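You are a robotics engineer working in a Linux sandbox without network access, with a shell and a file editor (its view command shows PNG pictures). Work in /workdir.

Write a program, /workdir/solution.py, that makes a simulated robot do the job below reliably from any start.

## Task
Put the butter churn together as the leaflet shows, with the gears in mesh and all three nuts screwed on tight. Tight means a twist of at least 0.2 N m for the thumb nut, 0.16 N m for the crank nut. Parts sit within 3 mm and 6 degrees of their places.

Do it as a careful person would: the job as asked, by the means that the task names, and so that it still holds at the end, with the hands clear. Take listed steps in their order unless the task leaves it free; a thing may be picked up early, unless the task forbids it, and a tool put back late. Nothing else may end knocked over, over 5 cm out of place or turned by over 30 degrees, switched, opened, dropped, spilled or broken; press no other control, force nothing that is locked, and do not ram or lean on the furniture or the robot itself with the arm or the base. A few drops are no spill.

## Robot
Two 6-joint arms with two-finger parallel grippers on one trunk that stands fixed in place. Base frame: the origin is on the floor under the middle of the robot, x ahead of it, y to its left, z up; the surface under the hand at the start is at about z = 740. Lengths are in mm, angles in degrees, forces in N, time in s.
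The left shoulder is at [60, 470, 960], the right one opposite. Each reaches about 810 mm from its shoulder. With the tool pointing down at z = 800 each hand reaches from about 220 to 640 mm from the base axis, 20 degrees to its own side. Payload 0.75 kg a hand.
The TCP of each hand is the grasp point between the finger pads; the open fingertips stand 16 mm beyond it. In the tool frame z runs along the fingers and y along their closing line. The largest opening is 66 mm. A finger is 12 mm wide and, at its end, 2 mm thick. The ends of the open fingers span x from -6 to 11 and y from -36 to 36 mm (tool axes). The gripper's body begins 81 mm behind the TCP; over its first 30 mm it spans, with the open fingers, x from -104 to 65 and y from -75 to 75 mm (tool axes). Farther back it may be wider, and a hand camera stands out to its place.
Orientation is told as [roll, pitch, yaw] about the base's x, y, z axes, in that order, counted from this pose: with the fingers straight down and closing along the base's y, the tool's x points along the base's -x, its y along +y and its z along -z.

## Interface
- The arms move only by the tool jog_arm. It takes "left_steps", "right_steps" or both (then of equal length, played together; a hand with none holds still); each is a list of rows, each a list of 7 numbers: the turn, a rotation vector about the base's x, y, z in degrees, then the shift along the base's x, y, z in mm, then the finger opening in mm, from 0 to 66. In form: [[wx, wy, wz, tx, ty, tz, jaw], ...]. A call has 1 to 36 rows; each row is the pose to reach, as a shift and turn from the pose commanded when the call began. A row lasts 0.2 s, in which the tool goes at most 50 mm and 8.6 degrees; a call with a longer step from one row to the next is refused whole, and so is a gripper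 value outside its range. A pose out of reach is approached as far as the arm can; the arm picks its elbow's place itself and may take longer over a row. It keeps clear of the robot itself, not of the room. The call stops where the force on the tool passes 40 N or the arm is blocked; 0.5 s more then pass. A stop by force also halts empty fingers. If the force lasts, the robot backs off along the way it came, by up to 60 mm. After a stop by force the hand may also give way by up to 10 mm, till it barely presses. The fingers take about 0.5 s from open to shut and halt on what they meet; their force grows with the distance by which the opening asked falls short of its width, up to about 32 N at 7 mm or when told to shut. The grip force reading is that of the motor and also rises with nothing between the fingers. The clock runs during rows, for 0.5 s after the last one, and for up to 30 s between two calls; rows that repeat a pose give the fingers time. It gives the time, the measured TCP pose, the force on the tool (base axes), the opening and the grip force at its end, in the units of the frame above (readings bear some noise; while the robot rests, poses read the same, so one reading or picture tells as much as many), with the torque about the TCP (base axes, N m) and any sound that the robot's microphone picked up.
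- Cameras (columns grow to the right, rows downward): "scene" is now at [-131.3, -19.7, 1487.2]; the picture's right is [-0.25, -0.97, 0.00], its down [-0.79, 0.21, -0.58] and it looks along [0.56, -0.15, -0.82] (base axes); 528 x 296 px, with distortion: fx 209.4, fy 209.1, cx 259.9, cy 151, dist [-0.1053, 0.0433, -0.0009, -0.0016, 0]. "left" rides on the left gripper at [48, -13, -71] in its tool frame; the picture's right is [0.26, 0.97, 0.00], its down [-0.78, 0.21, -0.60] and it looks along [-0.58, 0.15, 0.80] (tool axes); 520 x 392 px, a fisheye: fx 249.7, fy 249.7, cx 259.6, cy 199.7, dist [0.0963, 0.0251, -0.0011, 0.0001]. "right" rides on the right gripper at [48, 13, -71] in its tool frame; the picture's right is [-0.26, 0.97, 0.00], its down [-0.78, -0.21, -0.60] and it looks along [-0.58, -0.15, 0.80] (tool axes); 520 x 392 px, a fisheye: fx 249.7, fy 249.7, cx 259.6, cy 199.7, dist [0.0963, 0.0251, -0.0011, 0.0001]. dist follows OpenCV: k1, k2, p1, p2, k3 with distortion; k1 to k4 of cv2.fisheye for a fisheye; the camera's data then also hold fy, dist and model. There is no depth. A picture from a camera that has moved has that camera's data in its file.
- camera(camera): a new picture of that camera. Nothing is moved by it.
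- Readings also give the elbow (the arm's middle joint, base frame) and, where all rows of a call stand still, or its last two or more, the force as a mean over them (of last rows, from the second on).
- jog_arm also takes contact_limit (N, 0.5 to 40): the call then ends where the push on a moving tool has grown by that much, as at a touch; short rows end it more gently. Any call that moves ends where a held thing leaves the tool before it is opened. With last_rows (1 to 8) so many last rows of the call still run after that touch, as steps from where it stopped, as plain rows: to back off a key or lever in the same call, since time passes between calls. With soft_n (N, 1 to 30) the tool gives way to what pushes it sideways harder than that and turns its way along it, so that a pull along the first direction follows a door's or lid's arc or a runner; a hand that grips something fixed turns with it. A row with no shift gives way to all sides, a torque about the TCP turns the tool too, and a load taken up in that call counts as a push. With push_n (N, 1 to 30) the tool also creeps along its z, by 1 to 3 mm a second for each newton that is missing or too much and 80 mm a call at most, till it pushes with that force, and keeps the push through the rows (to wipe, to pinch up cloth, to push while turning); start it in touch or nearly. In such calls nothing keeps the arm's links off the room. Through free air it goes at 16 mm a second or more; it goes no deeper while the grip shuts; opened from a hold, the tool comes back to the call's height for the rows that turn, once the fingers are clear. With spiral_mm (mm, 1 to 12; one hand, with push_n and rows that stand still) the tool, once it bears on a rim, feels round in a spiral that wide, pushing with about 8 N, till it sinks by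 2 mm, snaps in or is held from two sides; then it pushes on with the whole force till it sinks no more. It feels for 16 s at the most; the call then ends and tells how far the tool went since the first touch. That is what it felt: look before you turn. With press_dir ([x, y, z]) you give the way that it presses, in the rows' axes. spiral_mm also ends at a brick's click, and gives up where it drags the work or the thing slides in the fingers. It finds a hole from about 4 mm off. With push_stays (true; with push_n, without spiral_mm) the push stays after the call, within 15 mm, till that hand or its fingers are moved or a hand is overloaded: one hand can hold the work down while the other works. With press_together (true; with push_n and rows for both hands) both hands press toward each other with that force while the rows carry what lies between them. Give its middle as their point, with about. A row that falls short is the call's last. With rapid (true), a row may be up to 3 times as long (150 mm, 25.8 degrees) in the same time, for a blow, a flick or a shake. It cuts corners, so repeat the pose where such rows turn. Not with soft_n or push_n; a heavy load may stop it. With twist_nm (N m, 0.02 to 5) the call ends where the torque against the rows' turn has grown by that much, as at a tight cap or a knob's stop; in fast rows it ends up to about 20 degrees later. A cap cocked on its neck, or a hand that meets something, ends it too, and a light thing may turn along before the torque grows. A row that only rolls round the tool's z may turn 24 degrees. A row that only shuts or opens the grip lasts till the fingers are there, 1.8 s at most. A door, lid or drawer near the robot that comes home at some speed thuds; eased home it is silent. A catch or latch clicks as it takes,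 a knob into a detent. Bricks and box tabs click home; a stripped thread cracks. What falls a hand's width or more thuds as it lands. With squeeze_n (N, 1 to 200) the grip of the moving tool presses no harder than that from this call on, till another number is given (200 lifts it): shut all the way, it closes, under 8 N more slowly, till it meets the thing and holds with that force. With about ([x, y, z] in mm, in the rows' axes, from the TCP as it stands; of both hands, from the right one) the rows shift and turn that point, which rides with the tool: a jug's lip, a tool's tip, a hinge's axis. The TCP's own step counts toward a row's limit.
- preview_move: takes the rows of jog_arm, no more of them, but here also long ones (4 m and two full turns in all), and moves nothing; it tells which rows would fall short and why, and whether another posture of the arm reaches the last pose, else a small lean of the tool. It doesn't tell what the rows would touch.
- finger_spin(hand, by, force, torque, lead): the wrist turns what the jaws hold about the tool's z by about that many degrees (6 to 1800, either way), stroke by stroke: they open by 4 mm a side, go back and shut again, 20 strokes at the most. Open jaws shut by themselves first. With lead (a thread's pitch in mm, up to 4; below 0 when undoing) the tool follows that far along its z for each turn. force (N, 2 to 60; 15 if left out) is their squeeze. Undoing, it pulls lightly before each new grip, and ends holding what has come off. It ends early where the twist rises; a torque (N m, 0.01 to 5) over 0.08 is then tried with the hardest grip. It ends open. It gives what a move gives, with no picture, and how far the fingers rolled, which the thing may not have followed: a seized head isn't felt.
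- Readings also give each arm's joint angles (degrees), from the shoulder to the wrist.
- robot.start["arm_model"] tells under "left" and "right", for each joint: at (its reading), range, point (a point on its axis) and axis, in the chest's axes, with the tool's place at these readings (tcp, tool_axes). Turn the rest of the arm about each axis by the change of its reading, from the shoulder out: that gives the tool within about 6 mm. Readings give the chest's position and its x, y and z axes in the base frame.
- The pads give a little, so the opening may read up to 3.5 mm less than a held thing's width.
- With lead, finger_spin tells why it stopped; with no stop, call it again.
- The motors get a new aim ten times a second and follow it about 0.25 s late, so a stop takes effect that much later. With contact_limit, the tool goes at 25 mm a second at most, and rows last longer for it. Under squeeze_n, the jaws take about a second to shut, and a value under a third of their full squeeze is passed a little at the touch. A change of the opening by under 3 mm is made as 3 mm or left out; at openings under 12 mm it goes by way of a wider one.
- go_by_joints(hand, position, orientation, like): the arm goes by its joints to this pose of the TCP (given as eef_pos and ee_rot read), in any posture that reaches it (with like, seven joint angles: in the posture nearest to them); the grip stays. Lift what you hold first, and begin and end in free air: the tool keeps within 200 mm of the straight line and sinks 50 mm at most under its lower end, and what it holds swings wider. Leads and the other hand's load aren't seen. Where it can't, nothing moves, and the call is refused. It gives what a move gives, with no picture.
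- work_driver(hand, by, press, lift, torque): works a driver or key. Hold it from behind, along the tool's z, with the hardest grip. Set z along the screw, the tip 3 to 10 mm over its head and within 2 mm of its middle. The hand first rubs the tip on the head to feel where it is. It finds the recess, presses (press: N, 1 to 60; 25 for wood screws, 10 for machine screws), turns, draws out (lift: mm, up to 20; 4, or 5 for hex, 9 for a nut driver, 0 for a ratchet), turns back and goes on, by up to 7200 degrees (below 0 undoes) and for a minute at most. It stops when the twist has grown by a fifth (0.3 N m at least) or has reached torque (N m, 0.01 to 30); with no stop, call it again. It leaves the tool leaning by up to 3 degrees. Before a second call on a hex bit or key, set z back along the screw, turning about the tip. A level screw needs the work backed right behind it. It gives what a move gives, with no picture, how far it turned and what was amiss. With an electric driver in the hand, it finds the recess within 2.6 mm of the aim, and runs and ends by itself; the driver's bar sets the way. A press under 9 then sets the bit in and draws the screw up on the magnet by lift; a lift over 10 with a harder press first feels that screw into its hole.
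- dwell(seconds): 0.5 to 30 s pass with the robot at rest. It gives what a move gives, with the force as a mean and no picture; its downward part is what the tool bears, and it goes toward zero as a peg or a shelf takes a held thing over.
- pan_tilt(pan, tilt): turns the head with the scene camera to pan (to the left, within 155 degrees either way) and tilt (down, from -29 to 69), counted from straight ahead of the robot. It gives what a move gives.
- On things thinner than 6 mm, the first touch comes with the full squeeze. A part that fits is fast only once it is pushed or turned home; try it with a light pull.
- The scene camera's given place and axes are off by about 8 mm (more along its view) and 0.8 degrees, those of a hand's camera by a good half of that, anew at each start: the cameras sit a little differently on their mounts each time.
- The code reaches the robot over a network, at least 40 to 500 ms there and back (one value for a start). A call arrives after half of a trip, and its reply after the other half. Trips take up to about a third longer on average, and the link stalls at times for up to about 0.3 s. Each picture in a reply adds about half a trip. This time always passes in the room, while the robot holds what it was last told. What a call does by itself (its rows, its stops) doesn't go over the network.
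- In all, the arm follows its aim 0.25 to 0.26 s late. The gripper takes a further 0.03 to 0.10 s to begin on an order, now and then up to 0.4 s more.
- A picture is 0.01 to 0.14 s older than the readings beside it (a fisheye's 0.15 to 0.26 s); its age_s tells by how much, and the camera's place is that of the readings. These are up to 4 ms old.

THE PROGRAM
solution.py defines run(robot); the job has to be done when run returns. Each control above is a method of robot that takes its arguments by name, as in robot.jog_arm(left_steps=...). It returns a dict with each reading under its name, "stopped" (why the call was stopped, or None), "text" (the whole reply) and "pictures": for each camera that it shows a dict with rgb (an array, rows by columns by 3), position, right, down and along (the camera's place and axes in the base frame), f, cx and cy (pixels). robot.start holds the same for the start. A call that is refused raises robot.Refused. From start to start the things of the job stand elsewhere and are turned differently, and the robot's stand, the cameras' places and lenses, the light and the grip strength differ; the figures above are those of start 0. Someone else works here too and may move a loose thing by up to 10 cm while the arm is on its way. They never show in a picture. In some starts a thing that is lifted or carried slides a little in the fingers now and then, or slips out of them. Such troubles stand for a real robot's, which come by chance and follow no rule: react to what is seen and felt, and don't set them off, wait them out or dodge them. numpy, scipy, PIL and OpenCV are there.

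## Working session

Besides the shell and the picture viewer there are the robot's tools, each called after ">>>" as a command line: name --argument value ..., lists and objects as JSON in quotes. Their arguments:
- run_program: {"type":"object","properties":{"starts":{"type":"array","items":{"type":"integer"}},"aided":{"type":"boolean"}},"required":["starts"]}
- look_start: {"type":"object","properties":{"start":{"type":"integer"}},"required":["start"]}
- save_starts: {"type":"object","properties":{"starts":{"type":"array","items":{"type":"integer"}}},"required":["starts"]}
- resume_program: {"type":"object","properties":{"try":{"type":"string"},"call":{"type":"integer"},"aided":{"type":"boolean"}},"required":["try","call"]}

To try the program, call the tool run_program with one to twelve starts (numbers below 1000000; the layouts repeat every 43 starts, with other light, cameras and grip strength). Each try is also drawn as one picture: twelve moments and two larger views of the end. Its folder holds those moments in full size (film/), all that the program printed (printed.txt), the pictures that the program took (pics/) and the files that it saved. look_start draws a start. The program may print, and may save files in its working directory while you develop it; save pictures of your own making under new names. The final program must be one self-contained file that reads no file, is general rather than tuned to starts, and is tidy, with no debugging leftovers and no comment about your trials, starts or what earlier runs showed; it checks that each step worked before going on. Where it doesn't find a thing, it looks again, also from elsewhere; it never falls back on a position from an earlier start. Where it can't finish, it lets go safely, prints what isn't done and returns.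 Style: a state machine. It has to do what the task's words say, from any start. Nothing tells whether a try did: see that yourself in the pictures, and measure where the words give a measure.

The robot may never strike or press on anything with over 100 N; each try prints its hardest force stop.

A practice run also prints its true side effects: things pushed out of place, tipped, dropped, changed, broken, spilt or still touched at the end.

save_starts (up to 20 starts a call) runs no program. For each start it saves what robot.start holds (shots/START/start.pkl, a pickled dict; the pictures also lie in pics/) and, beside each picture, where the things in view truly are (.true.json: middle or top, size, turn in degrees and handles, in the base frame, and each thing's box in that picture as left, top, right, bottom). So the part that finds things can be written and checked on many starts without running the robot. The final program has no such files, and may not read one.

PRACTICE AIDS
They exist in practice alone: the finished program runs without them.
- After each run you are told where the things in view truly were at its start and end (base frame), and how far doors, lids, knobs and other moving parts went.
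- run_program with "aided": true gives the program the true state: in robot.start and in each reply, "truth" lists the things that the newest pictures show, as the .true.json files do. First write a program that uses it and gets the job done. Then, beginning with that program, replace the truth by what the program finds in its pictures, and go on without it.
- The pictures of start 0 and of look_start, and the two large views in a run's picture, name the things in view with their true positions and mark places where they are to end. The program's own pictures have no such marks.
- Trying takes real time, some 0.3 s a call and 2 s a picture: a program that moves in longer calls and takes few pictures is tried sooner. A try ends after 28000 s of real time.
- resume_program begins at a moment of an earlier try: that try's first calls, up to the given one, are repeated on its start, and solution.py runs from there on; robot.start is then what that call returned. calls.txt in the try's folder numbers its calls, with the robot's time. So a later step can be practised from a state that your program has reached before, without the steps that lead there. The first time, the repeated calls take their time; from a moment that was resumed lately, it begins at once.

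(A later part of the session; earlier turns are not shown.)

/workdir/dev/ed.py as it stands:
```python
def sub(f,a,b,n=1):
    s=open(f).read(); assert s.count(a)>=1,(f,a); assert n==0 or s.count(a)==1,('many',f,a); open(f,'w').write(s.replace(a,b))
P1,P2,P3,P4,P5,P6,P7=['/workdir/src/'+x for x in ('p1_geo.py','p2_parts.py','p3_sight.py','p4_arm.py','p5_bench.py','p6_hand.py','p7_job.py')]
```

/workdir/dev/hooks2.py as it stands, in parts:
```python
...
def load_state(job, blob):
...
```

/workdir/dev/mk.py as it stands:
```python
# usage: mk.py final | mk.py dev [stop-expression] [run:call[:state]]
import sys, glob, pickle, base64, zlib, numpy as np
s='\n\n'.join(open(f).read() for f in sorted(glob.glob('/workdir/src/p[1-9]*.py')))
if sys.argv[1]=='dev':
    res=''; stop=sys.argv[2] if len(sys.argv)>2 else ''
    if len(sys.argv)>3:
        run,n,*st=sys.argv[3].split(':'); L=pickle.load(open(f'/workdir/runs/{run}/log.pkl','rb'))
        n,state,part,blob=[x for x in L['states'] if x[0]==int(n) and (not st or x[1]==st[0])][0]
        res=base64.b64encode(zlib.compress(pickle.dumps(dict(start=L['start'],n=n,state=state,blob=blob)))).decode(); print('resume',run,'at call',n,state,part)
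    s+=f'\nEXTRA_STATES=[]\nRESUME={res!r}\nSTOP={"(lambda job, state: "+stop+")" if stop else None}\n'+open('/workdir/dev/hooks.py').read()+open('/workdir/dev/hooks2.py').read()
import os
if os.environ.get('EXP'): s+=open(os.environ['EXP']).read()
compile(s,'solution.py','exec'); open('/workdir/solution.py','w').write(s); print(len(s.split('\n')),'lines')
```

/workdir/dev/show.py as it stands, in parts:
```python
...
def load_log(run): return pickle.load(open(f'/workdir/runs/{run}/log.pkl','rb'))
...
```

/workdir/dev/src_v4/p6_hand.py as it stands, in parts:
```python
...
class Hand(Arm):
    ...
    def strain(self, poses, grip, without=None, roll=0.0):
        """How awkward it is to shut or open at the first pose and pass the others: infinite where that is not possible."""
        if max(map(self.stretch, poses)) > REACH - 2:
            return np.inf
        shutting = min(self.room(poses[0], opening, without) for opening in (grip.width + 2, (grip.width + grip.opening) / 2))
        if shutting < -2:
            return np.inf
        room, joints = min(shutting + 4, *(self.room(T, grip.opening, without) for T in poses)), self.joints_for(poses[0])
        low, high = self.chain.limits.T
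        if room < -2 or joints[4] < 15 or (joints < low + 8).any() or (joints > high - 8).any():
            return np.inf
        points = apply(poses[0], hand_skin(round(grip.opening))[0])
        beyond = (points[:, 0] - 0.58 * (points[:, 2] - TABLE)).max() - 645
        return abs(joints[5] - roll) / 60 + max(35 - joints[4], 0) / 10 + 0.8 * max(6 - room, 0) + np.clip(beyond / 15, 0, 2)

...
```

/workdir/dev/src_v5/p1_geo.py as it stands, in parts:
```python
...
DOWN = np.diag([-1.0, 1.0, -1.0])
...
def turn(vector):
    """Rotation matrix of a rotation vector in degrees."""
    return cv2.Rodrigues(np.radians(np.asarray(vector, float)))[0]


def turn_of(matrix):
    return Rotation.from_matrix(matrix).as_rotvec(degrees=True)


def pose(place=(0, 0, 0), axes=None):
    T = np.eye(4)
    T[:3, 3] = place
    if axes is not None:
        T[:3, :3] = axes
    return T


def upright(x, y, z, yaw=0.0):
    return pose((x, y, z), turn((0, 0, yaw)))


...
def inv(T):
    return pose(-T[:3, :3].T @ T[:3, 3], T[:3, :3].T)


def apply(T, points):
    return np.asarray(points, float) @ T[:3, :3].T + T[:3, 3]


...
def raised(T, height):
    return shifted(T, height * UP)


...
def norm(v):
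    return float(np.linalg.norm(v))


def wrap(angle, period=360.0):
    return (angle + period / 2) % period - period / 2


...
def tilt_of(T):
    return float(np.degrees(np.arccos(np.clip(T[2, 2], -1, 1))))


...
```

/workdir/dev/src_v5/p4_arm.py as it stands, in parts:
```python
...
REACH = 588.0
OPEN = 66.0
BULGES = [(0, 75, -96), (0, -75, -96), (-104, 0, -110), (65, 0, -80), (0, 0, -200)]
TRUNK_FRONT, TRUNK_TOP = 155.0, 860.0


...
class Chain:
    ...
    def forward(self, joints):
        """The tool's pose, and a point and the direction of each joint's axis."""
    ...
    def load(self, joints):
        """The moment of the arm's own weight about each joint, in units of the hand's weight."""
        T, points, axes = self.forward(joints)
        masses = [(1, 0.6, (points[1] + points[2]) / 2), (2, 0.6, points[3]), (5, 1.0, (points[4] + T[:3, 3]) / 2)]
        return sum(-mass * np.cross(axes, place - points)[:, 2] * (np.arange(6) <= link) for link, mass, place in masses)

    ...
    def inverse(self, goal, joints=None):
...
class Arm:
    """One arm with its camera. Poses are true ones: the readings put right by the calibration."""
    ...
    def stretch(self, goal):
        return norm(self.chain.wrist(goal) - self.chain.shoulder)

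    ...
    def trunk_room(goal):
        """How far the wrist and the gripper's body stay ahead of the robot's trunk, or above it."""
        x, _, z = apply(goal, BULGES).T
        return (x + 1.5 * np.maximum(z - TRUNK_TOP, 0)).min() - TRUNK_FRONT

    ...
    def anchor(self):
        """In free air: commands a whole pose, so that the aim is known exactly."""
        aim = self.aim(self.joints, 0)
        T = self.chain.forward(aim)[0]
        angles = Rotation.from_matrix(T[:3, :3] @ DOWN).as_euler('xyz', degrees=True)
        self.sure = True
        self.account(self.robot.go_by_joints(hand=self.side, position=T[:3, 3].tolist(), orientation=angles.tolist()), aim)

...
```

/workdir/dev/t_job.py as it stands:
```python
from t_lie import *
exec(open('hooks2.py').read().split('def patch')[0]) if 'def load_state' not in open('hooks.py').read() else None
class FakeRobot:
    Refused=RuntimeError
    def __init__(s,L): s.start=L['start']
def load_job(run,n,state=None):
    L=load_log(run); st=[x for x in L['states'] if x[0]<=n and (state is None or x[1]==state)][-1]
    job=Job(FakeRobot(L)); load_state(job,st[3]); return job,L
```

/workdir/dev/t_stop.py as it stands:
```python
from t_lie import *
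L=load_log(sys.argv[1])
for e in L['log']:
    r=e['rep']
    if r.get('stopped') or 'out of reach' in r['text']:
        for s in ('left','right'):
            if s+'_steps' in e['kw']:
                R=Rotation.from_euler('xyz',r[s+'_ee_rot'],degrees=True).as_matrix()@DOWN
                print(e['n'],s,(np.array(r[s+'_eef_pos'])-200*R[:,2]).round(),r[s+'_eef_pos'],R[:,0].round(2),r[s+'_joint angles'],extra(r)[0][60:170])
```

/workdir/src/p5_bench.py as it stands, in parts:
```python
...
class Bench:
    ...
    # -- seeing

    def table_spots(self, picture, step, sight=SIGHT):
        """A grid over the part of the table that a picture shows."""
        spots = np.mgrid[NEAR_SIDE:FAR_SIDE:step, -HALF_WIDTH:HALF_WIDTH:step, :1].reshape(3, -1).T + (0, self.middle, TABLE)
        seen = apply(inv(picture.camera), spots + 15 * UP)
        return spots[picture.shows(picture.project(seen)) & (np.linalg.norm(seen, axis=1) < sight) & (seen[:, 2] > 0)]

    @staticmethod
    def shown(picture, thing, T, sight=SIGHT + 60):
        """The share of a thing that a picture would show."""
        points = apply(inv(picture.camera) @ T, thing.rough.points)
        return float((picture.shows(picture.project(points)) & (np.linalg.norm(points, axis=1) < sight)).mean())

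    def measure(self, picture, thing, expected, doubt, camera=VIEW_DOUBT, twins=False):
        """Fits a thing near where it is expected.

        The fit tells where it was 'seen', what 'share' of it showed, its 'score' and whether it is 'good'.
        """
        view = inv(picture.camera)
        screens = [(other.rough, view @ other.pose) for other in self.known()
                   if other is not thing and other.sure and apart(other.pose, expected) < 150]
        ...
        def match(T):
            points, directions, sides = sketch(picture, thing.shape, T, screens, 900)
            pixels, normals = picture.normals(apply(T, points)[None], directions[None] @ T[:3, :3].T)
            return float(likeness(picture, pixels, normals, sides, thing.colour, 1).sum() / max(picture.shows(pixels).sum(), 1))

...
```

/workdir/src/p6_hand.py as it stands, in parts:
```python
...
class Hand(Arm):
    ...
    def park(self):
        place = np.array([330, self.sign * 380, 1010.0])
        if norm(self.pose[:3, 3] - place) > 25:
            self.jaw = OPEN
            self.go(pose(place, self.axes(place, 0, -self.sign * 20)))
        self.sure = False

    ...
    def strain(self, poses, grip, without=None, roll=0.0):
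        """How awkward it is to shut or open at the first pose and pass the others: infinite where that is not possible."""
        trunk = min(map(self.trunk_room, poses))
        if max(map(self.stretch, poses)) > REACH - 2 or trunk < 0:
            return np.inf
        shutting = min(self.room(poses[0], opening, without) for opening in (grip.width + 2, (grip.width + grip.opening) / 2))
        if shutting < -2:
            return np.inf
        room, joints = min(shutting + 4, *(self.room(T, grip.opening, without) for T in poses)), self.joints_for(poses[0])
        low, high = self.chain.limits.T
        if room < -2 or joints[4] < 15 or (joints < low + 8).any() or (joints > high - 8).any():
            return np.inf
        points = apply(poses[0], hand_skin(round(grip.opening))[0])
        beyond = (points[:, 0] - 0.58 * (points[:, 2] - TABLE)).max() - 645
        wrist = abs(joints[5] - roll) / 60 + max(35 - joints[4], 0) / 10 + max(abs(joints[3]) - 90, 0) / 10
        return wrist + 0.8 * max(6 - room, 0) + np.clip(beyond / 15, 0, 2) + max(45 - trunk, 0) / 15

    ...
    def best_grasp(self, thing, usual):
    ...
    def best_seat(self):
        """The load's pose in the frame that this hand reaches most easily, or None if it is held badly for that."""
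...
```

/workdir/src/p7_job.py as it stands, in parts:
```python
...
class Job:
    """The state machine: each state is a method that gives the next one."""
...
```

```bash
cd /workdir/dev; sed -n 138,178p ../runs/055_start137/out.txt | cut -c1-200; python3 t_stop.py 055_start137; sed -n 120,170p ../runs/055_start146/out.txt | cut -c1-200;  python3 t_stop.py 055_start146
```

```text
== 218 pick paddle t=391.6 real=863
  grasp left paddle at [345. 219. 764.] cost 15.0 lean 76 tip 103 open 36 world 20 j [-20.  51.  93.] room 30.0 stretch 377
  220 see paddle 0.69/644/1.58 by [-0.2  2.5  0.9 -0.1  0.  -0.1] err [62.3 21.8 49.2] -44.3 tilt 90
  220 see paddle 0.63/630/1.41 by [-0.3  0.6  1.1  0.8  0.8 -0.3] err [-22.8  -3.   49.8] -44.5 tilt 90
  222 see paddle 0.76/658/1.69 by [-0.   0.5  0.5  0.   0.  -0.1] err [61.9 21.4 49.5] -44.4 tilt 90
  222 see paddle 0.64/637/1.45 by [-0.4  0.5  1.1  0.7  0.7 -0.2] err [-23.1  -3.5  50.1] -44.6 tilt 90
pick: the left arm was stopped: out of reach
== 224 recover paddle t=401.2 real=869
  225 slide  gap  F [-0. -0. -6.] []
  226 slide  gap  F [-0. -1. -4.] []
== 226 aim paddle t=404.6 real=870
  229 see frame 0.73/630/1.66 by [ 0.8  0.1 -0.7  0.1 -0.2 -0.1] err [-1.7  3.  -0.7] -0.2
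  229 see jar 0.57/373/1.20 by [ 0.5 -1.3  0.6 -0.7 -0.3  0.2] err [-2.1  1.7 -0.7]
== 229 find paddle t=409.4 real=872
  231 see paddle 0.70/719/1.72 by [ 0.8 -2.9 -1.5  0.3  0.   0.1] err [62.9 23.2 46.9] -44.4 tilt 90
  231 see paddle 0.60/718/1.51 by [-0.1 -0.   0.9  0.1  0.2 -0.1] err [-22.3  -1.8  46.9] -44.5 tilt 90
== 231 pick paddle t=412.9 real=874
  grasp left paddle at [345. 218. 764.] cost 17.0 lean 76 tip 103 open 36 world 20 j [-20.  51.  93.] room 30.0 stretch 377
  233 see paddle 0.70/643/1.59 by [-0.8  2.8  1.4 -0.3 -0.1  0. ] err [61.9 21.4 49.4] -44.2 tilt 90
  233 see paddle 0.63/628/1.41 by [-0.2  0.5  1.3  0.8  0.9 -0.3] err [-22.9  -3.3  49.9] -44.4 tilt 90
  235 see paddle 0.75/651/1.65 by [ 0.3 -0.   0.2  0.   0.  -0.1] err [61.8 21.2 49.2] -44.4 tilt 90
  235 see paddle 0.62/630/1.42 by [-0.4  0.6  1.2  0.8  0.8 -0.2] err [-23.2  -3.7  49.9] -44.6 tilt 90
pick: the left arm was stopped: out of reach
== 236 recover paddle t=421.1 real=879
  237 slide  gap  F [ 1. -5. -4.] []
  238 slide  gap  F [ 1.  0. -4.] []
== 238 aim paddle t=424.3 real=880
  241 see frame 0.74/632/1.70 by [-1.  -0.4 -1.1  0.1  0.2  0.2] err [-2.7  2.6 -1.1] -0.0
  241 see jar 0.59/372/1.21 by [ 0.7 -0.3  1.2 -0.3 -0.4 -2.2] err [-2.5  2.  -0.4]
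== 241 find paddle t=429.1 real=883
  243 see paddle 0.73/722/1.75 by [ 0.4 -2.7 -1.4  0.4  0.1  0.1] err [62.7 23.1 47. ] -44.5 tilt 90
  243 see paddle 0.62/725/1.52 by [-0.  -0.1  0.9  0.1  0.1 -0.1] err [-22.6  -1.8  47. ] -44.5 tilt 90
243 discover paddle [345 218 764] t90 err [62.6 23.2 47.2] -44.5 tilt 90
== 243 pick paddle t=432.6 real=888
  grasp left paddle at [345. 218. 764.] cost 19.0 lean 76 tip 103 open 36 world 20 j [-20.  51.  94.] room 30.0 stretch 377
  245 see paddle 0.70/640/1.60 by [-0.6  2.5  0.8 -0.3 -0.2  0. ] err [62.2 21.6 49.4] -44.3 tilt 90
  245 see paddle 0.63/626/1.41 by [-0.3  0.5  1.1  0.8  0.9 -0.3] err [-22.8  -3.2  50. ] -44.5 tilt 90
  247 see paddle 0.75/664/1.68 by [ 0.3 -0.1  0.1 -0.2 -0.  -0.1] err [62.2 21.5 49.2] -44.3 tilt 90
  247 see paddle 0.65/641/1.46 by [-0.4  0.6  1.1  0.9  0.8 -0.2] err [-22.8  -3.5  49.9] -44.6 tilt 90
pick: the left arm was stopped: out of reach
== 249 recover paddle t=445.6 real=893
224 left [206. 115. 970.] [240.0, 169.3, 780.1] [-0.96 -0.18 -0.22] [67.6, 27.4, 0.0, 112.6, -19.0, 52.8, 92.7] w 1 (row 1: the arm would meet the robot's body; short by 5.0 mm and 1.0 degrees)
236 left [205. 114. 970.] [238.8, 169.1, 780.8] [-0.96 -0.18 -0.22] [67.8, 27.4, 0.0, 112.4, -19.0, 53.2, 93.1] w 4 (row 4: the arm would meet the robot's body; short by 3.0 mm and 0.0 degrees)
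249 left [206. 115. 969.] [239.6, 168.9, 779.3] [-0.96 -0.17 -0.22] [67.6, 27.4, 0.0, 112.7, -18.9, 52.4, 92.6] w 1 (row 1: the arm would meet the robot's body; short by 5.0 mm and 1.0 degrees)
== 204 pick paddle t=467.7 real=879
  grasp left paddle at [463. 409. 761.] cost 12.9 lean 68 tip 103 open 36 world 25 j [-83.  17.  85.] room 30.0 stretch 230
  206 see paddle 0.66/639/1.65 by [-0.9  5.2 -0.6  1.9  0.9  1.8] err [ 70.  -14.1  47.9] -44.4 tilt 90
  206 see paddle 0.65/621/1.52 by [-0.3  0.5  1.   0.9  0.6 -0.1] err [-16.6   5.2  48.5] -44.6 tilt 90
  208 see paddle 0.71/633/1.73 by [ 0.9  0.2  0.  -0.1 -0.1 -0.1] err [ 69.8 -14.9  47.4] -44.4 tilt 90
  208 see paddle 0.65/604/1.61 by [-0.5  0.6  0.7  0.8  0.7  0. ] err [-17.1   4.3  48.1] -44.5 tilt 90
  214 clasp paddle 8.8 (8.6) force 32.9
  216 see paddle* 0.75/199/1.65 by [-1.2  0.6  1.1  0.1  0.8 -0.1] err [ 68.5 -14.4  49.4] -44.3 tilt 91
  216 see paddle* 0.76/200/1.67 by [-1.2  0.6  1.3  0.1  0.8 -0.1] err [ 68.4 -14.4  49.4] -44.3 tilt 91
  216 see paddle* 0.71/198/1.57 by [-1.8 -0.2  4.3  0.6  1.2  0.6] err [ 72.5 -14.3  49.2] -43.7 tilt 91
  216 see paddle* 0.63/198/1.49 by [-2.3 -1.3  6.   1.4  1.7  1.1] err [ 77.9 -14.3  48.7] -43.3 tilt 91
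  216 see paddle* 0.55/264/1.18 by [ -1.9   0.3 -10.    0.3   0.8   0.2] err [100.  -20.7  49.5] -44.1 tilt 91
  216 see paddle* 0.50/258/0.82 by [  6.3 -20.6  -1.4  -8.7  -1.8   1.7] err [100.3 -11.4  29. ] -38.5 tilt 91
  216 see paddle* 0.59/216/1.75 by [ 12.2 -23.9  10.7 -19.7 -10.2   0.7] err [ 94.9 -12.1  22.5] -38.4 tilt 91
== 216 put_on paddle t=495.0 real=891
  seat (0.4,1.4,18.0 yaw 42.5 tilt 0.0) held [  98.5    0.4  -48.6   70.8  -39.2 -104.2]
  221 see paddle* 0.74/197/1.74 by [ 0.  -0.1 -0.5  0.3  0.1  0.5] err [-0.2  0.1  4.4] 0.3
  221 see frame 0.58/79/1.52 by [-0.4  0.3  1.  -0.   0.1 -1.2] err [1.3 0.8 1. ] -0.9
  221 see frame 0.67/79/1.63 by [-1.1  3.8  0.3  0.3  0.1 -0.4] err [1.1 4.3 0.3] -0.1
  223 see paddle* 0.74/196/1.75 by [ 0.2 -0.4 -0.4  0.2  0.   0.3] err [0.5 0.8 4.5] -0.7
  223 see frame 0.70/76/1.66 by [ 0.8 -0.2  0.2 -0.   0.  -0.5] err [1.8 4.  0.2] -0.6
  223 see frame 0.71/76/1.67 by [ 0.6 -0.2  0.2 -0.  -0.  -0.2] err [1.7 4.  0.2] -0.4
put_on: the left arm was stopped: out of reach
== 224 recover paddle t=520.5 real=903
  225 slide  gap [  -3.     4.2 -151.8    0.9    0.4    0.2] F [-0.  0. -6.] []
  226 slide  gap  F [-0.  0. -5.] []
== 226 set_aside paddle t=528.7 real=906
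  spot (260.0,120.0,740.0 yaw -60.0 tilt 0.0) tool lean 68 joints [ 31.  30. 122.  84.  70.  28.] 6s
set_aside: the left arm was stopped: out of reach
== 228 recover paddle t=540.9 real=917
  229 slide  gap [   8.1  -89.5 -172.3    2.5    0.7  -73. ] F [  1. -10.  -2.] []
  230 slide  gap  F [-0. -0. -4.] []
== 230 put_on paddle t=545.0 real=919
  seat (0.4,1.4,18.0 yaw 42.5 tilt 0.0) held [  98.7    0.5  -49.2   70.8  -39.5 -103.9]
  233 see paddle* 0.77/198/1.79 by [ 0.2 -0.8 -0.5  0.1  0.1  0.2] err [-0.2 -0.3  3.3] -0.8
  233 see frame 0.67/78/1.58 by [-0.3  0.1  0.1  0.   0.   0.2] err [1.4 4.1 0.1] -0.2
  233 see frame 0.68/78/1.59 by [-0.3  0.   0.1  0.   0.   0.1] err [1.4 4.1 0.1] -0.3
  236 see paddle* 0.78/197/1.79 by [ 0.2 -0.8 -0.4  0.1  0.1  0.2] err [-0.5 -0.3  3.6] -0.8
  236 see frame 0.67/76/1.65 by [ 0.3  0.5  0.8 -0.   0.  -0.2] err [1.8 4.5 0.8] -0.5
  236 see frame 0.68/76/1.66 by [ 0.2  0.5  0.7  0.  -0.  -0.1] err [1.7 4.5 0.7] -0.4
put_on: the left arm was stopped: out of reach
== 237 recover paddle t=559.9 real=927
  238 slide  gap [  -2.2    4.  -151.4    1.1    0.6    0.3] F [ 1. -0. -6.] []
  239 slide  gap  F [-1. -1. -5.] []
== 239 set_aside paddle t=568.3 real=930
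  spot (360.0,120.0,740.0 yaw 60.0 tilt 0.0) tool lean 68 joints [ 73.  33. 115. -89.  64. -36.] 11s
  244 see paddle* 0.81/197/1.79 by [ 0.3 -0.8 -0.4  0.1  0.   0.5] err [-0.2 -1.4  2. ] -0.6
  246 dip [ 0.   0.  -7.6] gap [ -64.4 -153.    17.    -0.8    0.6  -23.6] F [0. 4. 6.] []
  247 dip [ 0.   0.  -4.7] gap [ -66.3 -150.3   17.    -1.1    1.4  -22.3] F [-1.  3.  7.] []
set_aside: the left arm was stopped: out of reach
== 250 recover paddle t=601.0 real=954
224 left [123.  45. 972.] [293.1, -25.8, 894.9] [ 0.35 -0.16  0.92] [81.6, 32.9, 0.0, 100.9, -93.7, 52.4, -52.2] w 11 (row 11: the arm would meet the robot's body; short by 7.0 mm and 0.0 degrees)
228 left [ 159.  -93. 1093.] [278.9, 48.5, 1017.6] [0.27 0.26 0.93] [80.0, 51.4, 0.0, 40.0, -61.1, 125.7, -73.2] w 19 (row 19: joint 5 at its end (1 is at the shoulder); short by 10.0 mm and 5.0 degrees)
237 left [123.  47. 972.] [292.4, -25.6, 894.4] [ 0.35 -0.16  0.92] [81.5, 32.7, 0.0, 101.3, -94.1, 51.9, -51.7] w 11 (row 11: the arm would meet the robot's body; short by 4.0 mm and 0.0 degrees)
250 left [146. 120. 933.] [331.5, 121.3, 858.5] [ 0.37 -0.05  0.93] [76.2, 30.5, 0.0, 117.9, -89.3, 64.6, -37.6] w 3 (row 3: the arm would meet the robot's body; short by 11.0 mm and 0.0 degrees)
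```

```bash
cd /workdir/dev; cat t_trunk.py | head -40; echo ------; cat t_trunk2.py | head -40; echo -----; cat x_go.py | head -30; grep -l preview_move *.py; python3 -c "
import pickle
d=pickle.load(open('trunk.pkl','rb')); print(type(d),len(d)); print(d[0] if isinstance(d,list) else list(d)[:3])"
```

```text
from t_job import *
import glob
def T_of(r,s): return pose(r[s+'_eef_pos'],Rotation.from_euler('xyz',r[s+'_ee_rot'],degrees=True).as_matrix()@DOWN)
rows=[]
for d in sorted(glob.glob('../runs/0[234]*_start*')):
    if not os.path.exists(d+'/log.pkl'): continue
    try: L=load_log(os.path.basename(d))
    except Exception: continue
    for e in L['log']:
        r=e['rep']
        if e['name']!='jog_arm': continue
        for s in ('left','right'):
            if s+'_steps' in e['kw']:
                T=T_of(r,s); bad='would meet the robot' in r['text']
                rows.append((os.path.basename(d),e['n'],s,bad,T,r[s+'_joint angles']))
pickle.dump(rows,open('trunk.pkl','wb'))
def pts(T): return apply(T,[(0,0,-200),(0,75,-96),(0,-75,-96),(-104,0,-110),(65,0,-80)])
for d,n,s,bad,T,j in rows:
    if bad: print('BAD',d,n,s,pts(T)[:,[0,2]].round().astype(int).tolist(),T[:3,3].round(),np.round(j))
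ok=[x for x in rows if not x[3]]
for k in range(5):
    seen=set()
    for d,n,s,bad,T,j in sorted(ok,key=lambda x:pts(x[4])[k,0]+0.5*max(pts(x[4])[k,2]-990,0)):
        if d not in seen:
            seen.add(d); print('ok',k,d,n,s,pts(T)[k].round(),T[:3,3].round(),np.round(j))
            if len(seen)==3: break
------
from t_job import *
rows=pickle.load(open('trunk.pkl','rb'))
def val(T):
    x,_,z=apply(T,[(0,75,-96),(0,-75,-96),(-104,0,-110),(65,0,-80)]).T
    return x+np.maximum(z-890,0)
seen={}
for d,n,s,bad,T,j in rows:
    v=val(T)
    if v.min()<215:
        k=(d,bad,n//40)
        if k not in seen or v.min()<seen[k][0]: seen[k]=(v.min(),v.argmin(),n,s,T[:3,3].round())
for k,v in sorted(seen.items(),key=lambda kv:kv[1][0]): print(k[0],k[1],'%.0f'%v[0],*v[1:])
-----

_rep = Job.report
def _report(self):
    if not DEV.get('gone'):
        DEV['gone'] = 1; self.surveys = 0; self.setbacks.clear(); self.bench.frame.sure = False; self.sightings, self.marks = [], []
        for h in self.hands.values(): h.mount_support = 0
        for p in self.bench.parts: p.misses = []
        return self.choose
    return _rep(self)
Job.report = _report
<class 'list'> 41668
('020_start0', 256, 'right', False, array([[ 3.32120154e-01,  9.40042476e-01, -7.75651091e-02,
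         3.20100000e+02],
       [ 9.43106295e-01, -3.32318801e-01,  1.07112466e-02,
        -1.18000000e+02],
       [-1.57073173e-02, -7.67095635e-02, -9.96929748e-01,
         9.09000000e+02],
       [ 0.00000000e+00,  0.00000000e+00,  0.00000000e+00,
         1.00000000e+00]]), [51.8, 21.6, 0.0, 89.7, 4.2, 70.9, 159.8])
```

```bash
cd /workdir/dev; cat > x_prev.py <<'EOF'

def _prev(self):
    self.park()
    rnd = np.random.default_rng(1); out = []
    for side in ('left', 'right'):
        h = self.hands[side]; h.anchor()
        origin = h.chain.forward(h.aimed)[0]
        n = 0
        while n < (1500 if side == 'left' else 500):
            place = np.array([rnd.uniform(150, 400), h.sign * rnd.uniform(-150, 450), rnd.uniform(745, 930)])
            lean = rnd.uniform(0, 85) * (rnd.random() < 0.8)
            axes = turn((0, 0, rnd.uniform(-180, 180))) @ turn((0, -lean, 0)) @ turn((0, 0, rnd.choice([0, 0, 180, rnd.uniform(-180, 180)]))) @ DOWN
            T = pose(place, axes)
            if h.stretch(T) > REACH or h.stretch(T) < 200: continue
            j = h.chain.inverse(T); j[5] = wrap(j[5])
            lo, hi = h.chain.limits.T
            if (j < lo + 5).any() or (j > hi - 5).any() or j[4] < 15 or norm((h.chain.forward(j)[0] - T)[:3, 3]) > 1: continue
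            x = apply(T, BULGES)[:, 0].min()
            if not 60 < x < 230: continue
            way = h.way(raised(T, 0))
            way = [way[k] for k in np.linspace(0, len(way) - 1, 6).astype(int)[1:]]
            way = [raised(U, 200) for U in way] + [T]
            rows = [[*map(float, turn_of(U[:3, :3] @ origin[:3, :3].T)), *map(float, (U - origin)[:3, 3]), 66.0] for U in way]
            try: text = self.robot.preview_move(**{side + '_steps': rows})['text']
            except self.robot.Refused as e: text = 'REFUSED ' + str(e)
            out.append((side, T, j, text)); n += 1
    pickle.dump(out, open('prev.pkl', 'wb'))
    for o in out[:6]: print(o[3][:300].replace('\n', ' / '))
    return None
Job.start = _prev
EOF
EXP=x_prev.py python3 mk.py dev
```

```text
2407 lines
```

>>> run_program --starts '[0]' --aided true

```text
start 0: the program ran to its end; ended at 587 s after 2006 calls; force stops 0; side effects: none; picture: runs/056_start0/film.png
truly, at the start (base frame, mm): churn frame middle [523.0, -60.0, 814.0], turned -90.0 degrees; churn jar middle [591.0, 101.0, 796.0], turned -90.0 degrees; churn paddle middle [589.0, 348.0, 817.0], turned -90.0 degrees; churn lid middle [589.0, 234.0, 759.0], turned -90.0 degrees; churn bridge middle [578.0, -280.0, 768.0], turned -90.0 degrees; small gear middle [538.0, -212.0, 754.0], turned -90.0 degrees; large gear middle [456.0, -228.0, 760.0], turned -90.0 degrees; crank middle [263.0, -429.0, 757.0], turned 99.0 degrees; thumb nut middle [593.0, -408.0, 753.0], turned -90.0 degrees; thumb nut middle [547.0, -394.0, 753.0], turned 178.0 degrees; crank nut middle [445.0, -313.0, 755.0], turned 26.0 degrees; enamel tray middle [518.0, -310.0, 747.0], turned -90.0 degrees; enamel tray middle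 [589.0, 220.0, 750.0], turned -90.0 degrees; butter churn leaflet middle [748.0, -60.0, 873.0], turned -90.0 degrees
truly, at the end (base frame, mm): churn frame middle [523.0, -60.0, 814.0], turned -90.0 degrees; churn jar middle [591.0, 101.0, 796.0], turned -90.0 degrees; churn paddle middle [589.0, 348.0, 817.0], turned -90.0 degrees; churn lid middle [589.0, 234.0, 759.0], turned -90.0 degrees; churn bridge middle [578.0, -280.0, 768.0], turned -90.0 degrees; small gear middle [538.0, -212.0, 754.0], turned -90.0 degrees; large gear middle [456.0, -228.0, 760.0], turned -90.0 degrees; crank middle [263.0, -429.0, 757.0], turned 99.0 degrees; thumb nut middle [593.0, -408.0, 753.0], turned -90.0 degrees; thumb nut middle [547.0, -394.0, 753.0], turned 178.0 degrees; crank nut middle [445.0, -313.0, 755.0], turned 26.0 degrees; enamel tray middle [518.0, -310.0, 747.0], turned -90.0 degrees; coffee jug middle [627.0, 600.0, 975.0], turned 0.0 degrees; enamel tray middle [589.0, 220.0, 750.0], turned -90.0 degrees; radio tuning knob middle [749.0, 541.0, 956.0], turned to 0.0 degrees (shut 0.0, open 270.0)
truly, parts that move: radio tuning knob turns from 0 (shut) to 270 (open) degrees: 0 at the start, 0 to 0 on the way, 0 at the end
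left hand would fall short: row 1, 2 (row 1: joint 5 at its end (1 is at the shoulder); short by 6.0 mm and 1.
every row is in reach
every row is in reach
every row is in reach
left hand would fall short: row 2, 6 (row 2: joint 5 at its end (1 is at the shoulder); short by 45.0 mm and 2
left hand would fall short: row 6 (row 6: the arm would meet the robot's body; short by 28.0 mm and 0.0 degree calls 2006 cpu 24 MB 142
```

```bash
cd /workdir/dev; cat > t_prev.py <<'EOF'
from t_job import *
import re
D=pickle.load(open('../runs/056_start0/prev.pkl','rb'))
print(Counter(re.sub(r'[-\d.]+','#',d[3].split('\n')[0])[:150] for d in D).most_common(12))
rows=[]
for side,T,j,text in D:
    if text.startswith('every row'): rows.append((side,T,j,0,0.0))
    else:
        m=re.match(r'\w+ hand would fall short: row 6 \(row 6: the arm would meet the robot.s body; short by ([\d.]+) mm',text)
        if m: rows.append((side,T,j,1,float(m[1])))
print(len(rows),sum(r[3] for r in rows))
pickle.dump(rows,open('prev_rows.pkl','wb'))
tr=np.array([Arm.trunk_room(r[1]) for r in rows]); bad=np.array([r[3] for r in rows])
for lo,hi in ((-200,-40),(-40,-20),(-20,0),(0,15),(15,30),(30,45),(45,70),(70,100),(100,400)):
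    k=(tr>=lo)&(tr<hi); print(lo,hi,k.sum(),bad[k].sum())
EOF
python3 t_prev.py
```

```text
[('every row is in reach', 1201), ("left hand would fall short: row # (row #: the arm would meet the robot's body; short by # mm and # degrees; no clear posture reaches the last pose fro", 338), ("right hand would fall short: row # (row #: the arm would meet the robot's body; short by # mm and # degrees; no clear posture reaches the last pose fr", 117), ('left hand would fall short: row #, # (row #: joint # at its end (# is at the shoulder); short by # mm and # degrees; another posture of the arm reache', 50), ('left hand would fall short: row # (row #: joint # at its end (# is at the shoulder); short by # mm and # degrees; another posture of the arm reaches t', 35), ('left hand would fall short: row #, # (row #: joint # at its end (# is at the shoulder); short by # mm and # degrees; no clear posture reaches the last', 29), ('left hand would fall short: row #, #, #, #, # (row #: joint # at its end (# is at the shoulder); short by # mm and # degrees; another posture of the a', 23), ('left hand would fall short: row #, #, # (row #: joint # at its end (# is at the shoulder); short by # mm and # degrees; another posture of the arm rea', 23), ('right hand would fall short: row #, # (row #: joint # at its end (# is at the shoulder); short by # mm and # degrees; another posture of the arm reach', 23), ('left hand would fall short: row # (row #: the arm is stretched; short by # mm and # degrees; another posture of the arm reaches the last pose)', 17), ('left hand would fall short: row #, #, #, # (row #: joint # at its end (# is at the shoulder); short by # mm and # degrees; another posture of the arm ', 13), ('right hand would fall short: row # (row #: the arm is stretched; short by # mm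 and # degrees; another posture of the arm reaches the last pose)', 13)]
1663 462
-200 -40 89 83
-40 -20 69 62
-20 0 84 70
0 15 67 50
15 30 106 73
30 45 106 39
45 70 225 45
70 100 184 26
100 400 733 14
```

```bash
cd /workdir/dev; cat > t_prev2.py <<'EOF'
from t_job import *
from scipy.optimize import minimize
rows=pickle.load(open('prev_rows.pkl','rb'))
job,L=load_job('055_start137',224)
bad=np.array([r[3] for r in rows]); 
Ts=np.array([r[1] for r in rows]); sg=np.array([1 if r[0]=='left' else -1 for r in rows])
elb=np.array([job.hands[r[0]].chain.forward(r[2])[1][2] for r in rows])
def world(p): 
    q=np.asarray(p,float)[None]*np.c_[np.ones(len(sg)),sg,np.ones(len(sg))]
    return np.einsum('nij,nj->ni',Ts[:,:3,:3],q)+Ts[:,:3,3]
import cv2
img=np.full((700,1400,3),255,np.uint8)
for k,(p,ox) in enumerate((((0,0,-200),0),((0,0,-110),700))):
    W=world(p)
    for w,b,s in zip(W,bad,sg):
        c=(0,0,255) if b else (0,160,0)
        if abs(w[1])<150: cv2.circle(img,(ox+int((w[0]-40)*1.2),int((1150-w[2])*1.7)),2,c,-1)
        cv2.circle(img,(ox+350+int((w[0]-40)*1.0),int((600-w[1]*s)*0.8)),2,c,-1) if w[2]<980 else None
cv2.imwrite('../pics/m.png',img)
EOF
rm -f ../pics/m.png; python3 t_prev2.py
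```

```text
(no output)
```

View /workdir/pics/m.png

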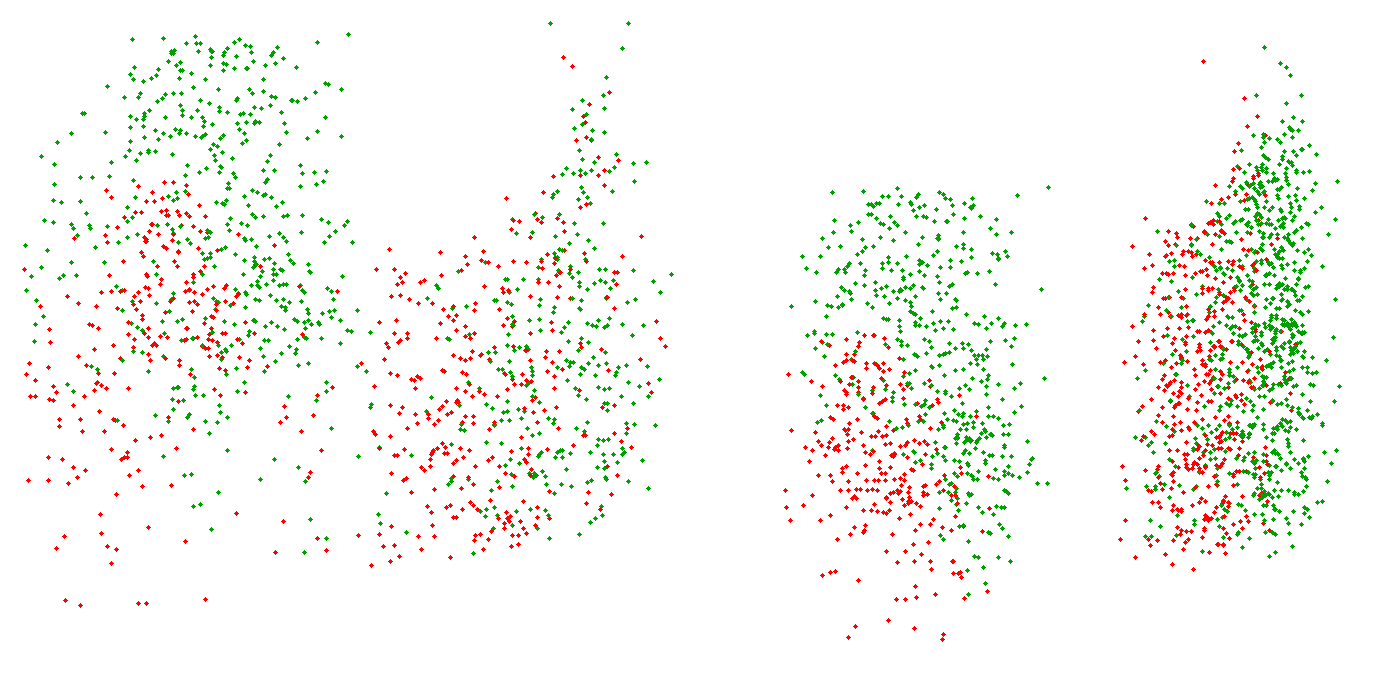

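```bash
cd /workdir/dev; cat > t_prev3.py <<'EOF'
from t_job import *
from scipy.optimize import minimize
rows=pickle.load(open('prev_rows.pkl','rb'))
job,L=load_job('055_start137',224)
bad=np.array([r[3] for r in rows])>0
Ts=np.array([r[1] for r in rows]); sg=np.array([1 if r[0]=='left' else -1 for r in rows])
pts=np.array([job.hands[r[0]].chain.forward(r[2])[1] for r in rows])
def world(p): return Ts[:,:3,:3]@np.asarray(p,float)+Ts[:,:3,3]
def dist(W,X,Z):
    a,b=W[:,0]-X,W[:,2]-Z
    return np.hypot(np.maximum(a,0),np.maximum(b,0))+np.minimum(np.maximum(a,b),0)
def room(v):
    X,Z=v[:2]
    d=[dist(world((v[2],0,v[3])),X,Z)-v[4], dist(world((v[5],0,v[6])),X,Z)-v[7], dist(world((0,v[8],v[9])),X,Z)-v[10], dist(world((0,-v[8],v[9])),X,Z)-v[10], dist(world((0,0,-200)),X,Z)-v[11], dist(pts[:,3],X,Z)-v[12]]
    return np.min(d,0),np.argmin(d,0)
def loss(v):
    r=room(v)[0]; return np.logaddexp(0,np.where(bad,r,-r)/4).sum()+1e-4*((v-v0)**2).sum()
v0=np.array([120,880,-80,-110,30,60,-80,40,60,-96,30,50,50.])
r=minimize(loss,v0,method='Powell'); r=minimize(loss,r.x); v=r.x
print(v.round(),r.fun); tr,w=room(v)
for lo,hi in ((-200,-40),(-40,-20),(-20,-10),(-10,0),(0,10),(10,20),(20,45),(45,70),(70,100),(100,400)):
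    k=(tr>=lo)&(tr<hi); print(lo,hi,k.sum(),bad[k].sum())
print(Counter(w[abs(tr)<10]))
for k in np.flatnonzero(bad&(tr>15))[:25]: print(rows[k][0],round(tr[k]),Ts[k,:3,3].round(),world((0,0,-200))[k].round(),Ts[k,:3,0].round(2),rows[k][2].round(),rows[k][4])
print()
for k in np.flatnonzero(~bad&(tr<-15))[:15]: print(rows[k][0],round(tr[k]),w[k],Ts[k,:3,3].round(),world((0,0,-200))[k].round(),Ts[k,:3,0].round(2),rows[k][2].round(),rows[k][4])
EOF
python3 t_prev3.py
```

```text
[ 164.  815.  -81. -113.   45.    2.  -16.   53.   20.  -85.   72.   51.   96.] 175.49795592644742
-200 -40 135 135
-40 -20 136 136
-20 -10 87 86
-10 0 97 74
0 10 122 27
10 20 124 1
20 45 351 1
45 70 306 1
70 100 229 1
100 400 76 0
Counter({np.int64(1): 108, np.int64(3): 51, np.int64(2): 41, np.int64(0): 14, np.int64(4): 5})
left 35 [172. 432. 895.] [ 210.  596. 1003.] [ 0.12  0.53 -0.84] [ -40.   -3.  153.   31.   82. -162.] 43.0
left 76 [154. 399. 928.] [ 151.  395. 1128.] [0.6  0.8  0.03] [ 40. -45. 152.  -2.  73. -87.] 6.0
left 63 [152. 406. 915.] [ 152.  362. 1110.] [0.01 0.98 0.22] [ 50. -36. 151.  -9.  75. -38.] 15.0

left -16 1 [199. 101. 804.] [ 236.   87. 1000.] [-0.98  0.1   0.19] [ 65.  28. 103.   9.  58.  53.] 0.0
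```

```bash
cd /workdir/dev; cat > t_prev4.py <<'EOF'
from t_job import *
from scipy.optimize import minimize
rows=pickle.load(open('prev_rows.pkl','rb'))
bad=np.array([r[3] for r in rows])>0
Ts=np.array([r[1] for r in rows])
def room(v,Ts):
    P=np.array([(0,0,v[2]),(0,0,v[4]),(v[6],0,v[7]),(0,0,v[9])]); R=v[[3,5,8,10]]
    W=np.einsum('nij,kj->nki',Ts[:,:3,:3],P)+Ts[:,None,:3,3]
    d=np.hypot(np.maximum(W[...,0]-v[0],0),np.maximum(W[...,2]-v[1],0))-R
    return d.min(1),d.argmin(1)
def loss(v):
    r=room(v,Ts)[0]; return np.logaddexp(0,np.where(bad,r,-r)/4).sum()+1e-4*((v-v0)**2).sum()
v0=np.array([160,815,-16,55,-85,85,-80,-113,45,-200,70.])
r=minimize(loss,v0,method='Powell'); r=minimize(loss,r.x); v=r.x
print(v.round(),r.fun); tr,w=room(v,Ts)
for lo,hi in ((-200,-40),(-40,-20),(-20,-10),(-10,0),(0,10),(10,20),(20,45),(45,70),(70,100),(100,400)):
    k=(tr>=lo)&(tr<hi); print(lo,hi,k.sum(),bad[k].sum())
print(Counter(w[abs(tr)<10]))
for k in np.flatnonzero(bad&(tr>10))[:25]: print(rows[k][0],round(tr[k]),w[k],Ts[k,:3,3].round(),(Ts[k,:3,3]-200*Ts[k,:3,2]).round(),Ts[k,:3,0].round(2),rows[k][2].round(),rows[k][4])
real=pickle.load(open('trunk.pkl','rb'))
def T_of(r,s): return pose(r[s+'_eef_pos'],Rotation.from_euler('xyz',r[s+'_ee_rot'],degrees=True).as_matrix()@DOWN)
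for run in ('055_start137','055_start146'):
    for e in load_log(run)['log']:
        if 'would meet' in e['rep']['text']: real.append((run,e['n'],'left',True,T_of(e['rep'],'left'),None))
RT=np.array([x[4] for x in real]); rb=np.array([x[3] for x in real]); tr,w=room(v,RT)
print('real bad',[(x[0],x[1],round(t),int(k)) for x,t,k in zip(real,tr,w) if x[3]])
print('real ok',np.percentile(tr[~rb],[0,0.01,0.1,1,5,10,20]).round())
EOF
python3 t_prev4.py
```

```text
[ 169.  812.  -10.   48.  -86.   80.  -82. -107.   42. -173.   59.] 189.59466454776216
-200 -40 134 134
-40 -20 147 147
-20 -10 81 77
-10 0 98 72
0 10 111 27
10 20 136 2
20 45 338 1
45 70 312 1
70 100 239 1
100 400 67 0
Counter({np.int64(0): 104, np.int64(1): 83, np.int64(2): 12, np.int64(3): 10})
left 40 0 [172. 432. 895.] [ 210.  596. 1003.] [ 0.12  0.53 -0.84] [ -40.   -3.  153.   31.   82. -162.] 43.0
left 11 1 [250. 292. 782.] [232. 321. 979.] [-0.51  0.84 -0.17] [ 41.   8. 147.  11.  16. -28.] 5.0
left 78 0 [154. 399. 928.] [ 151.  395. 1128.] [0.6  0.8  0.03] [ 40. -45. 152.  -2.  73. -87.] 6.0
left 65 0 [152. 406. 915.] [ 152.  362. 1110.] [0.01 0.98 0.22] [ 50. -36. 151.  -9.  75. -38.] 15.0
left 11 1 [237. 267. 781.] [248. 270. 980.] [-0.66  0.75  0.02] [ 47.  13. 137.   6.  32.  -7.] 4.0
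real bad [('039_start59', 556, 7, 2), ('039_start59', 560, 5, 2), ('039_start59', 564, 6, 2), ('042_start16', 230, 8, 2), ('042_start16', 323, 11, 2), ('043_start16', 667, -3, 0), ('043_start16', 681, -3, 0), ('043_start16', 695, -3, 0), ('043_start16', 709, -3, 0), ('046_start70', 579, 7, 1), ('055_start137', 224, -5, 1), ('055_start137', 236, -6, 1), ('055_start137', 249, -6, 1), ('055_start146', 224, 7, 2), ('055_start146', 237, 7, 2), ('055_start146', 250, -8, 2)]
real ok [ -6.  -3.  18.  40.  78. 100. 112.]
```

```bash
cd /workdir/dev; cat ed.py; grep -n "trunk\|TRUNK\|BULGES" ../src/*.py hooks*.py; cat > e.py <<'EOF'
from ed import *
sub(P4, """BULGES = [(0, 75, -96), (0, -75, -96), (-104, 0, -110), (65, 0, -80), (0, 0, -200)]
TRUNK_FRONT, TRUNK_TOP = 155.0, 860.0
""", """BULGES = np.array([(0, 0, -10), (0, 0, -86), (-82, 0, -107), (0, 0, -173)])
BULGE_RADII = np.array([60, 92, 54, 71])
TRUNK_FRONT, TRUNK_TOP = 169.0, 812.0
""")
sub(P4, '''    @staticmethod
    def trunk_room(goal):
        """How far the wrist and the gripper's body stay ahead of the robot's trunk, or above it."""
        x, _, z = apply(goal, BULGES).T
        return (x + 1.5 * np.maximum(z - TRUNK_TOP, 0)).min() - TRUNK_FRONT
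''', '''    @staticmethod
    def trunk_room(read):
        """How far the hand, at a pose as it is read, stays off the zone that the robot keeps free around its trunk."""
        x, _, z = apply(read, BULGES).T
        return (np.hypot(np.maximum(x - TRUNK_FRONT, 0), np.maximum(z - TRUNK_TOP, 0)) - BULGE_RADII).min()
''')
sub(P6, '''        trunk = min(map(self.trunk_room, poses))
        if max(map(self.stretch, poses)) > REACH - 2 or trunk < 0:
            return np.inf
''', '''        if max(map(self.stretch, poses)) > REACH - 2:
            return np.inf
''')
sub(P6, '''        low, high = self.chain.limits.T
        if room < -2 or joints[4] < 15 or''', '''        trunk = min(self.trunk_room(self.chain.forward(joints)[0] @ inv(poses[0]) @ T) for T in poses)
        low, high = self.chain.limits.T
        if room < -2 or trunk < -4 or joints[4] < 15 or''')
sub(P6, "max(45 - trunk, 0) / 15", "max(24 - trunk, 0) / 8")
EOF
python3 e.py; cat > t_tr5.py <<'EOF'
from t_job import *
import glob
for d in sorted(glob.glob('../runs/04[46]_start*'))+['../runs/055_start137']:
    run=os.path.basename(d); L=load_log(run); out=[]
    for n,st,part,blob in L['states']:
        if st=='pick':
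            job=Job(FakeRobot(L)); load_state(job,blob); h=job.hands[job.part.side]
            g=h.best_grasp(job.part,job.part.best_grip)
            line=[l for l in open(d+'/out.txt').read().split(f'== {n} pick')[1].split('\n')[:3] if 'grasp' in l]
            old=float(line[0].split('cost ')[1].split()[0]) if line and h.side in line[0] else np.inf
            if not abs(g.cost-old)<0.15: out.append(f'{n} {part} {job.part.pose[:3,3].round()} {old:.1f}->{g.cost:.1f}')
    print(run,out)
EOF
python3 mk.py dev; time python3 t_tr5.py
```

```text
def sub(f,a,b,n=1):
    s=open(f).read(); assert s.count(a)>=1,(f,a); assert n==0 or s.count(a)==1,('many',f,a); open(f,'w').write(s.replace(a,b))
P1,P2,P3,P4,P5,P6,P7=['/workdir/src/'+x for x in ('p1_geo.py','p2_parts.py','p3_sight.py','p4_arm.py','p5_bench.py','p6_hand.py','p7_job.py')]
../src/p4_arm.py:9:BULGES = [(0, 75, -96), (0, -75, -96), (-104, 0, -110), (65, 0, -80), (0, 0, -200)]
../src/p4_arm.py:10:TRUNK_FRONT, TRUNK_TOP = 155.0, 860.0
../src/p4_arm.py:109:    def trunk_room(goal):
../src/p4_arm.py:110:        """How far the wrist and the gripper's body stay ahead of the robot's trunk, or above it."""
../src/p4_arm.py:111:        x, _, z = apply(goal, BULGES).T
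../src/p4_arm.py:112:        return (x + 1.5 * np.maximum(z - TRUNK_TOP, 0)).min() - TRUNK_FRONT
../src/p6_hand.py:102:        trunk = min(map(self.trunk_room, poses))
../src/p6_hand.py:103:        if max(map(self.stretch, poses)) > REACH - 2 or trunk < 0:
../src/p6_hand.py:115:        return wrist + 0.8 * max(6 - room, 0) + np.clip(beyond / 15, 0, 2) + max(45 - trunk, 0) / 15
2378 lines
044_start20 []
044_start21 []
044_start22 []
044_start23 ['235 paddle [416. 619. 741.] 1.4->1.8']
044_start24 []
044_start25 []
044_start26 []
044_start27 ['565 crank [ 253. -262.  740.] 1.2->4.6']
044_start28 []
044_start29 []
046_start63 []
046_start64 []
046_start65 []
046_start66 []
046_start67 []
046_start68 []
046_start69 []
046_start70 ['573 crank [ 253. -263.  740.] 1.2->5.6', '587 crank [ 253. -263.  740.] 2.0->5.5']
046_start71 []
046_start72 []
055_start137 ['218 paddle [345. 219. 764.] 15.0->18.1', '231 paddle [345. 218. 764.] 17.0->20.1', '243 paddle [345. 218. 764.] 19.0->22.2']
real	1m15.044s
user	1m15.038s
sys	0m0.140s
```

```bash
cd /workdir/dev; cat > t_tr6.py <<'EOF'
from t_job import *
import glob, json
P=set()
for d in sorted(glob.glob('../runs/0[34]*_start*')):
    if not os.path.exists(d+'/log.pkl'): continue
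    st=int(d.split('start')[1])%43
    if st in {p[0] for p in P}: continue
    L=load_log(os.path.basename(d))
    t=[t for t in (L['start'].get('truth') or []) if t['name']=='crank']
    if t: P.add((st,*np.round(t[0]['centre'][:2]),t[0]['yaw']))
print(sorted((int(p[1]),int(p[2]),int(p[3])) for p in P))
job,L=load_job('046_start70',573,'pick'); part=job.part; h=job.hands['right']; print(part.best_grip, part.side)
for x,y in ((235,-260),(250,-260),(250,-400),(270,-300)):
    out=[]
    for yaw in range(0,360,30):
        part.pose=upright(x,y,740,yaw); part.held=None; h.cargo=None
        g=h.best_grasp(part,part.best_grip)
        if g.tool is None: out.append('--'); continue
        part.held=inv(g.tool); h.cargo=part; s=h.best_seat()
        out.append(f'{g.cost:.1f}/{180-tilt_of(g.tool):.0f}'+('' if s is not None else '!'))
    print(x,y,out)
EOF
time python3 t_tr6.py
```

```text
[(247, -266, -72), (263, -429, 99), (274, -255, 110), (279, -237, -69), (282, -253, 87), (283, -376, 98), (286, -226, 91), (288, -336, 88), (294, -324, 64), (295, -279, -155), (296, -317, -82), (298, -234, -108), (311, -323, 38), (314, -293, 87), (319, -415, -65), (322, -176, 80), (330, -237, 152), (342, -318, 173), (352, -266, -66), (367, -243, -75), (421, -377, 158), (433, -358, -90), (433, -358, -90), (433, -358, -90), (433, -308, -90), (433, -258, -90), (433, -258, -90), (433, -258, -90), (433, -258, -90), (433, -208, -90)]
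Grip(at=(0, 0), tip=0.7, top=6, opening=46, width=28.9, lean=0, yaws=[0, 15, -15, 30, -30, 180, 195, 165, 210, 150], pinch=(3, 0, 9), high=None) right
235 -260 ['7.0/21', '7.0/21', '--', '9.5/36', '7.4/24', '7.0/21', '7.0/21', '7.0/21', '--', '9.5/36', '7.4/24', '7.0/21']
250 -260 ['5.2/21', '5.2/21', '6.6/6', '6.9/9', '5.5/24', '5.2/21', '5.2/21', '5.2/21', '6.6/6', '6.9/9', '5.5/24', '5.2/21']
250 -400 ['5.5/21', '6.4/15', '6.4/15', '6.7/15', '5.7/24', '5.5/21', '5.5/21', '6.4/15', '6.4/15', '6.7/15', '5.7/24', '5.5/21']
270 -300 ['2.3/0', '2.3/0', '2.3/0', '2.6/0', '3.3/0', '2.7/0', '2.3/0', '2.3/0', '2.3/0', '2.6/0', '3.3/0', '2.7/0']
real	1m19.836s
user	1m19.805s
sys	0m0.192s
```

```bash
cd /workdir/dev; grep "==" ../runs/046_start70/out.txt | tail -12; python3 mk.py dev "state=='aim' and job.part.name=='crank nut'" 046_start70:573:pick
```

```text
== 585 find crank t=1049.1 real=1458
== 587 pick crank t=1053.6 real=1461
== 604 put_on crank t=1076.8 real=1476
== 618 inspect crank t=1100.6 real=1498
== 619 aim crank nut t=1100.6 real=1499
== 621 find crank nut t=1103.7 real=1503
== 624 pick crank nut t=1110.5 real=1507
== 634 put_on crank nut t=1125.4 real=1518
== 646 screw crank nut t=1157.7 real=1556
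== 721 inspect crank nut t=1292.2 real=1681
== 722 finish  t=1292.2 real=1683
== 723 report  t=1298.8 real=1685
resume 046_start70 at call 573 pick crank
2378 lines
```

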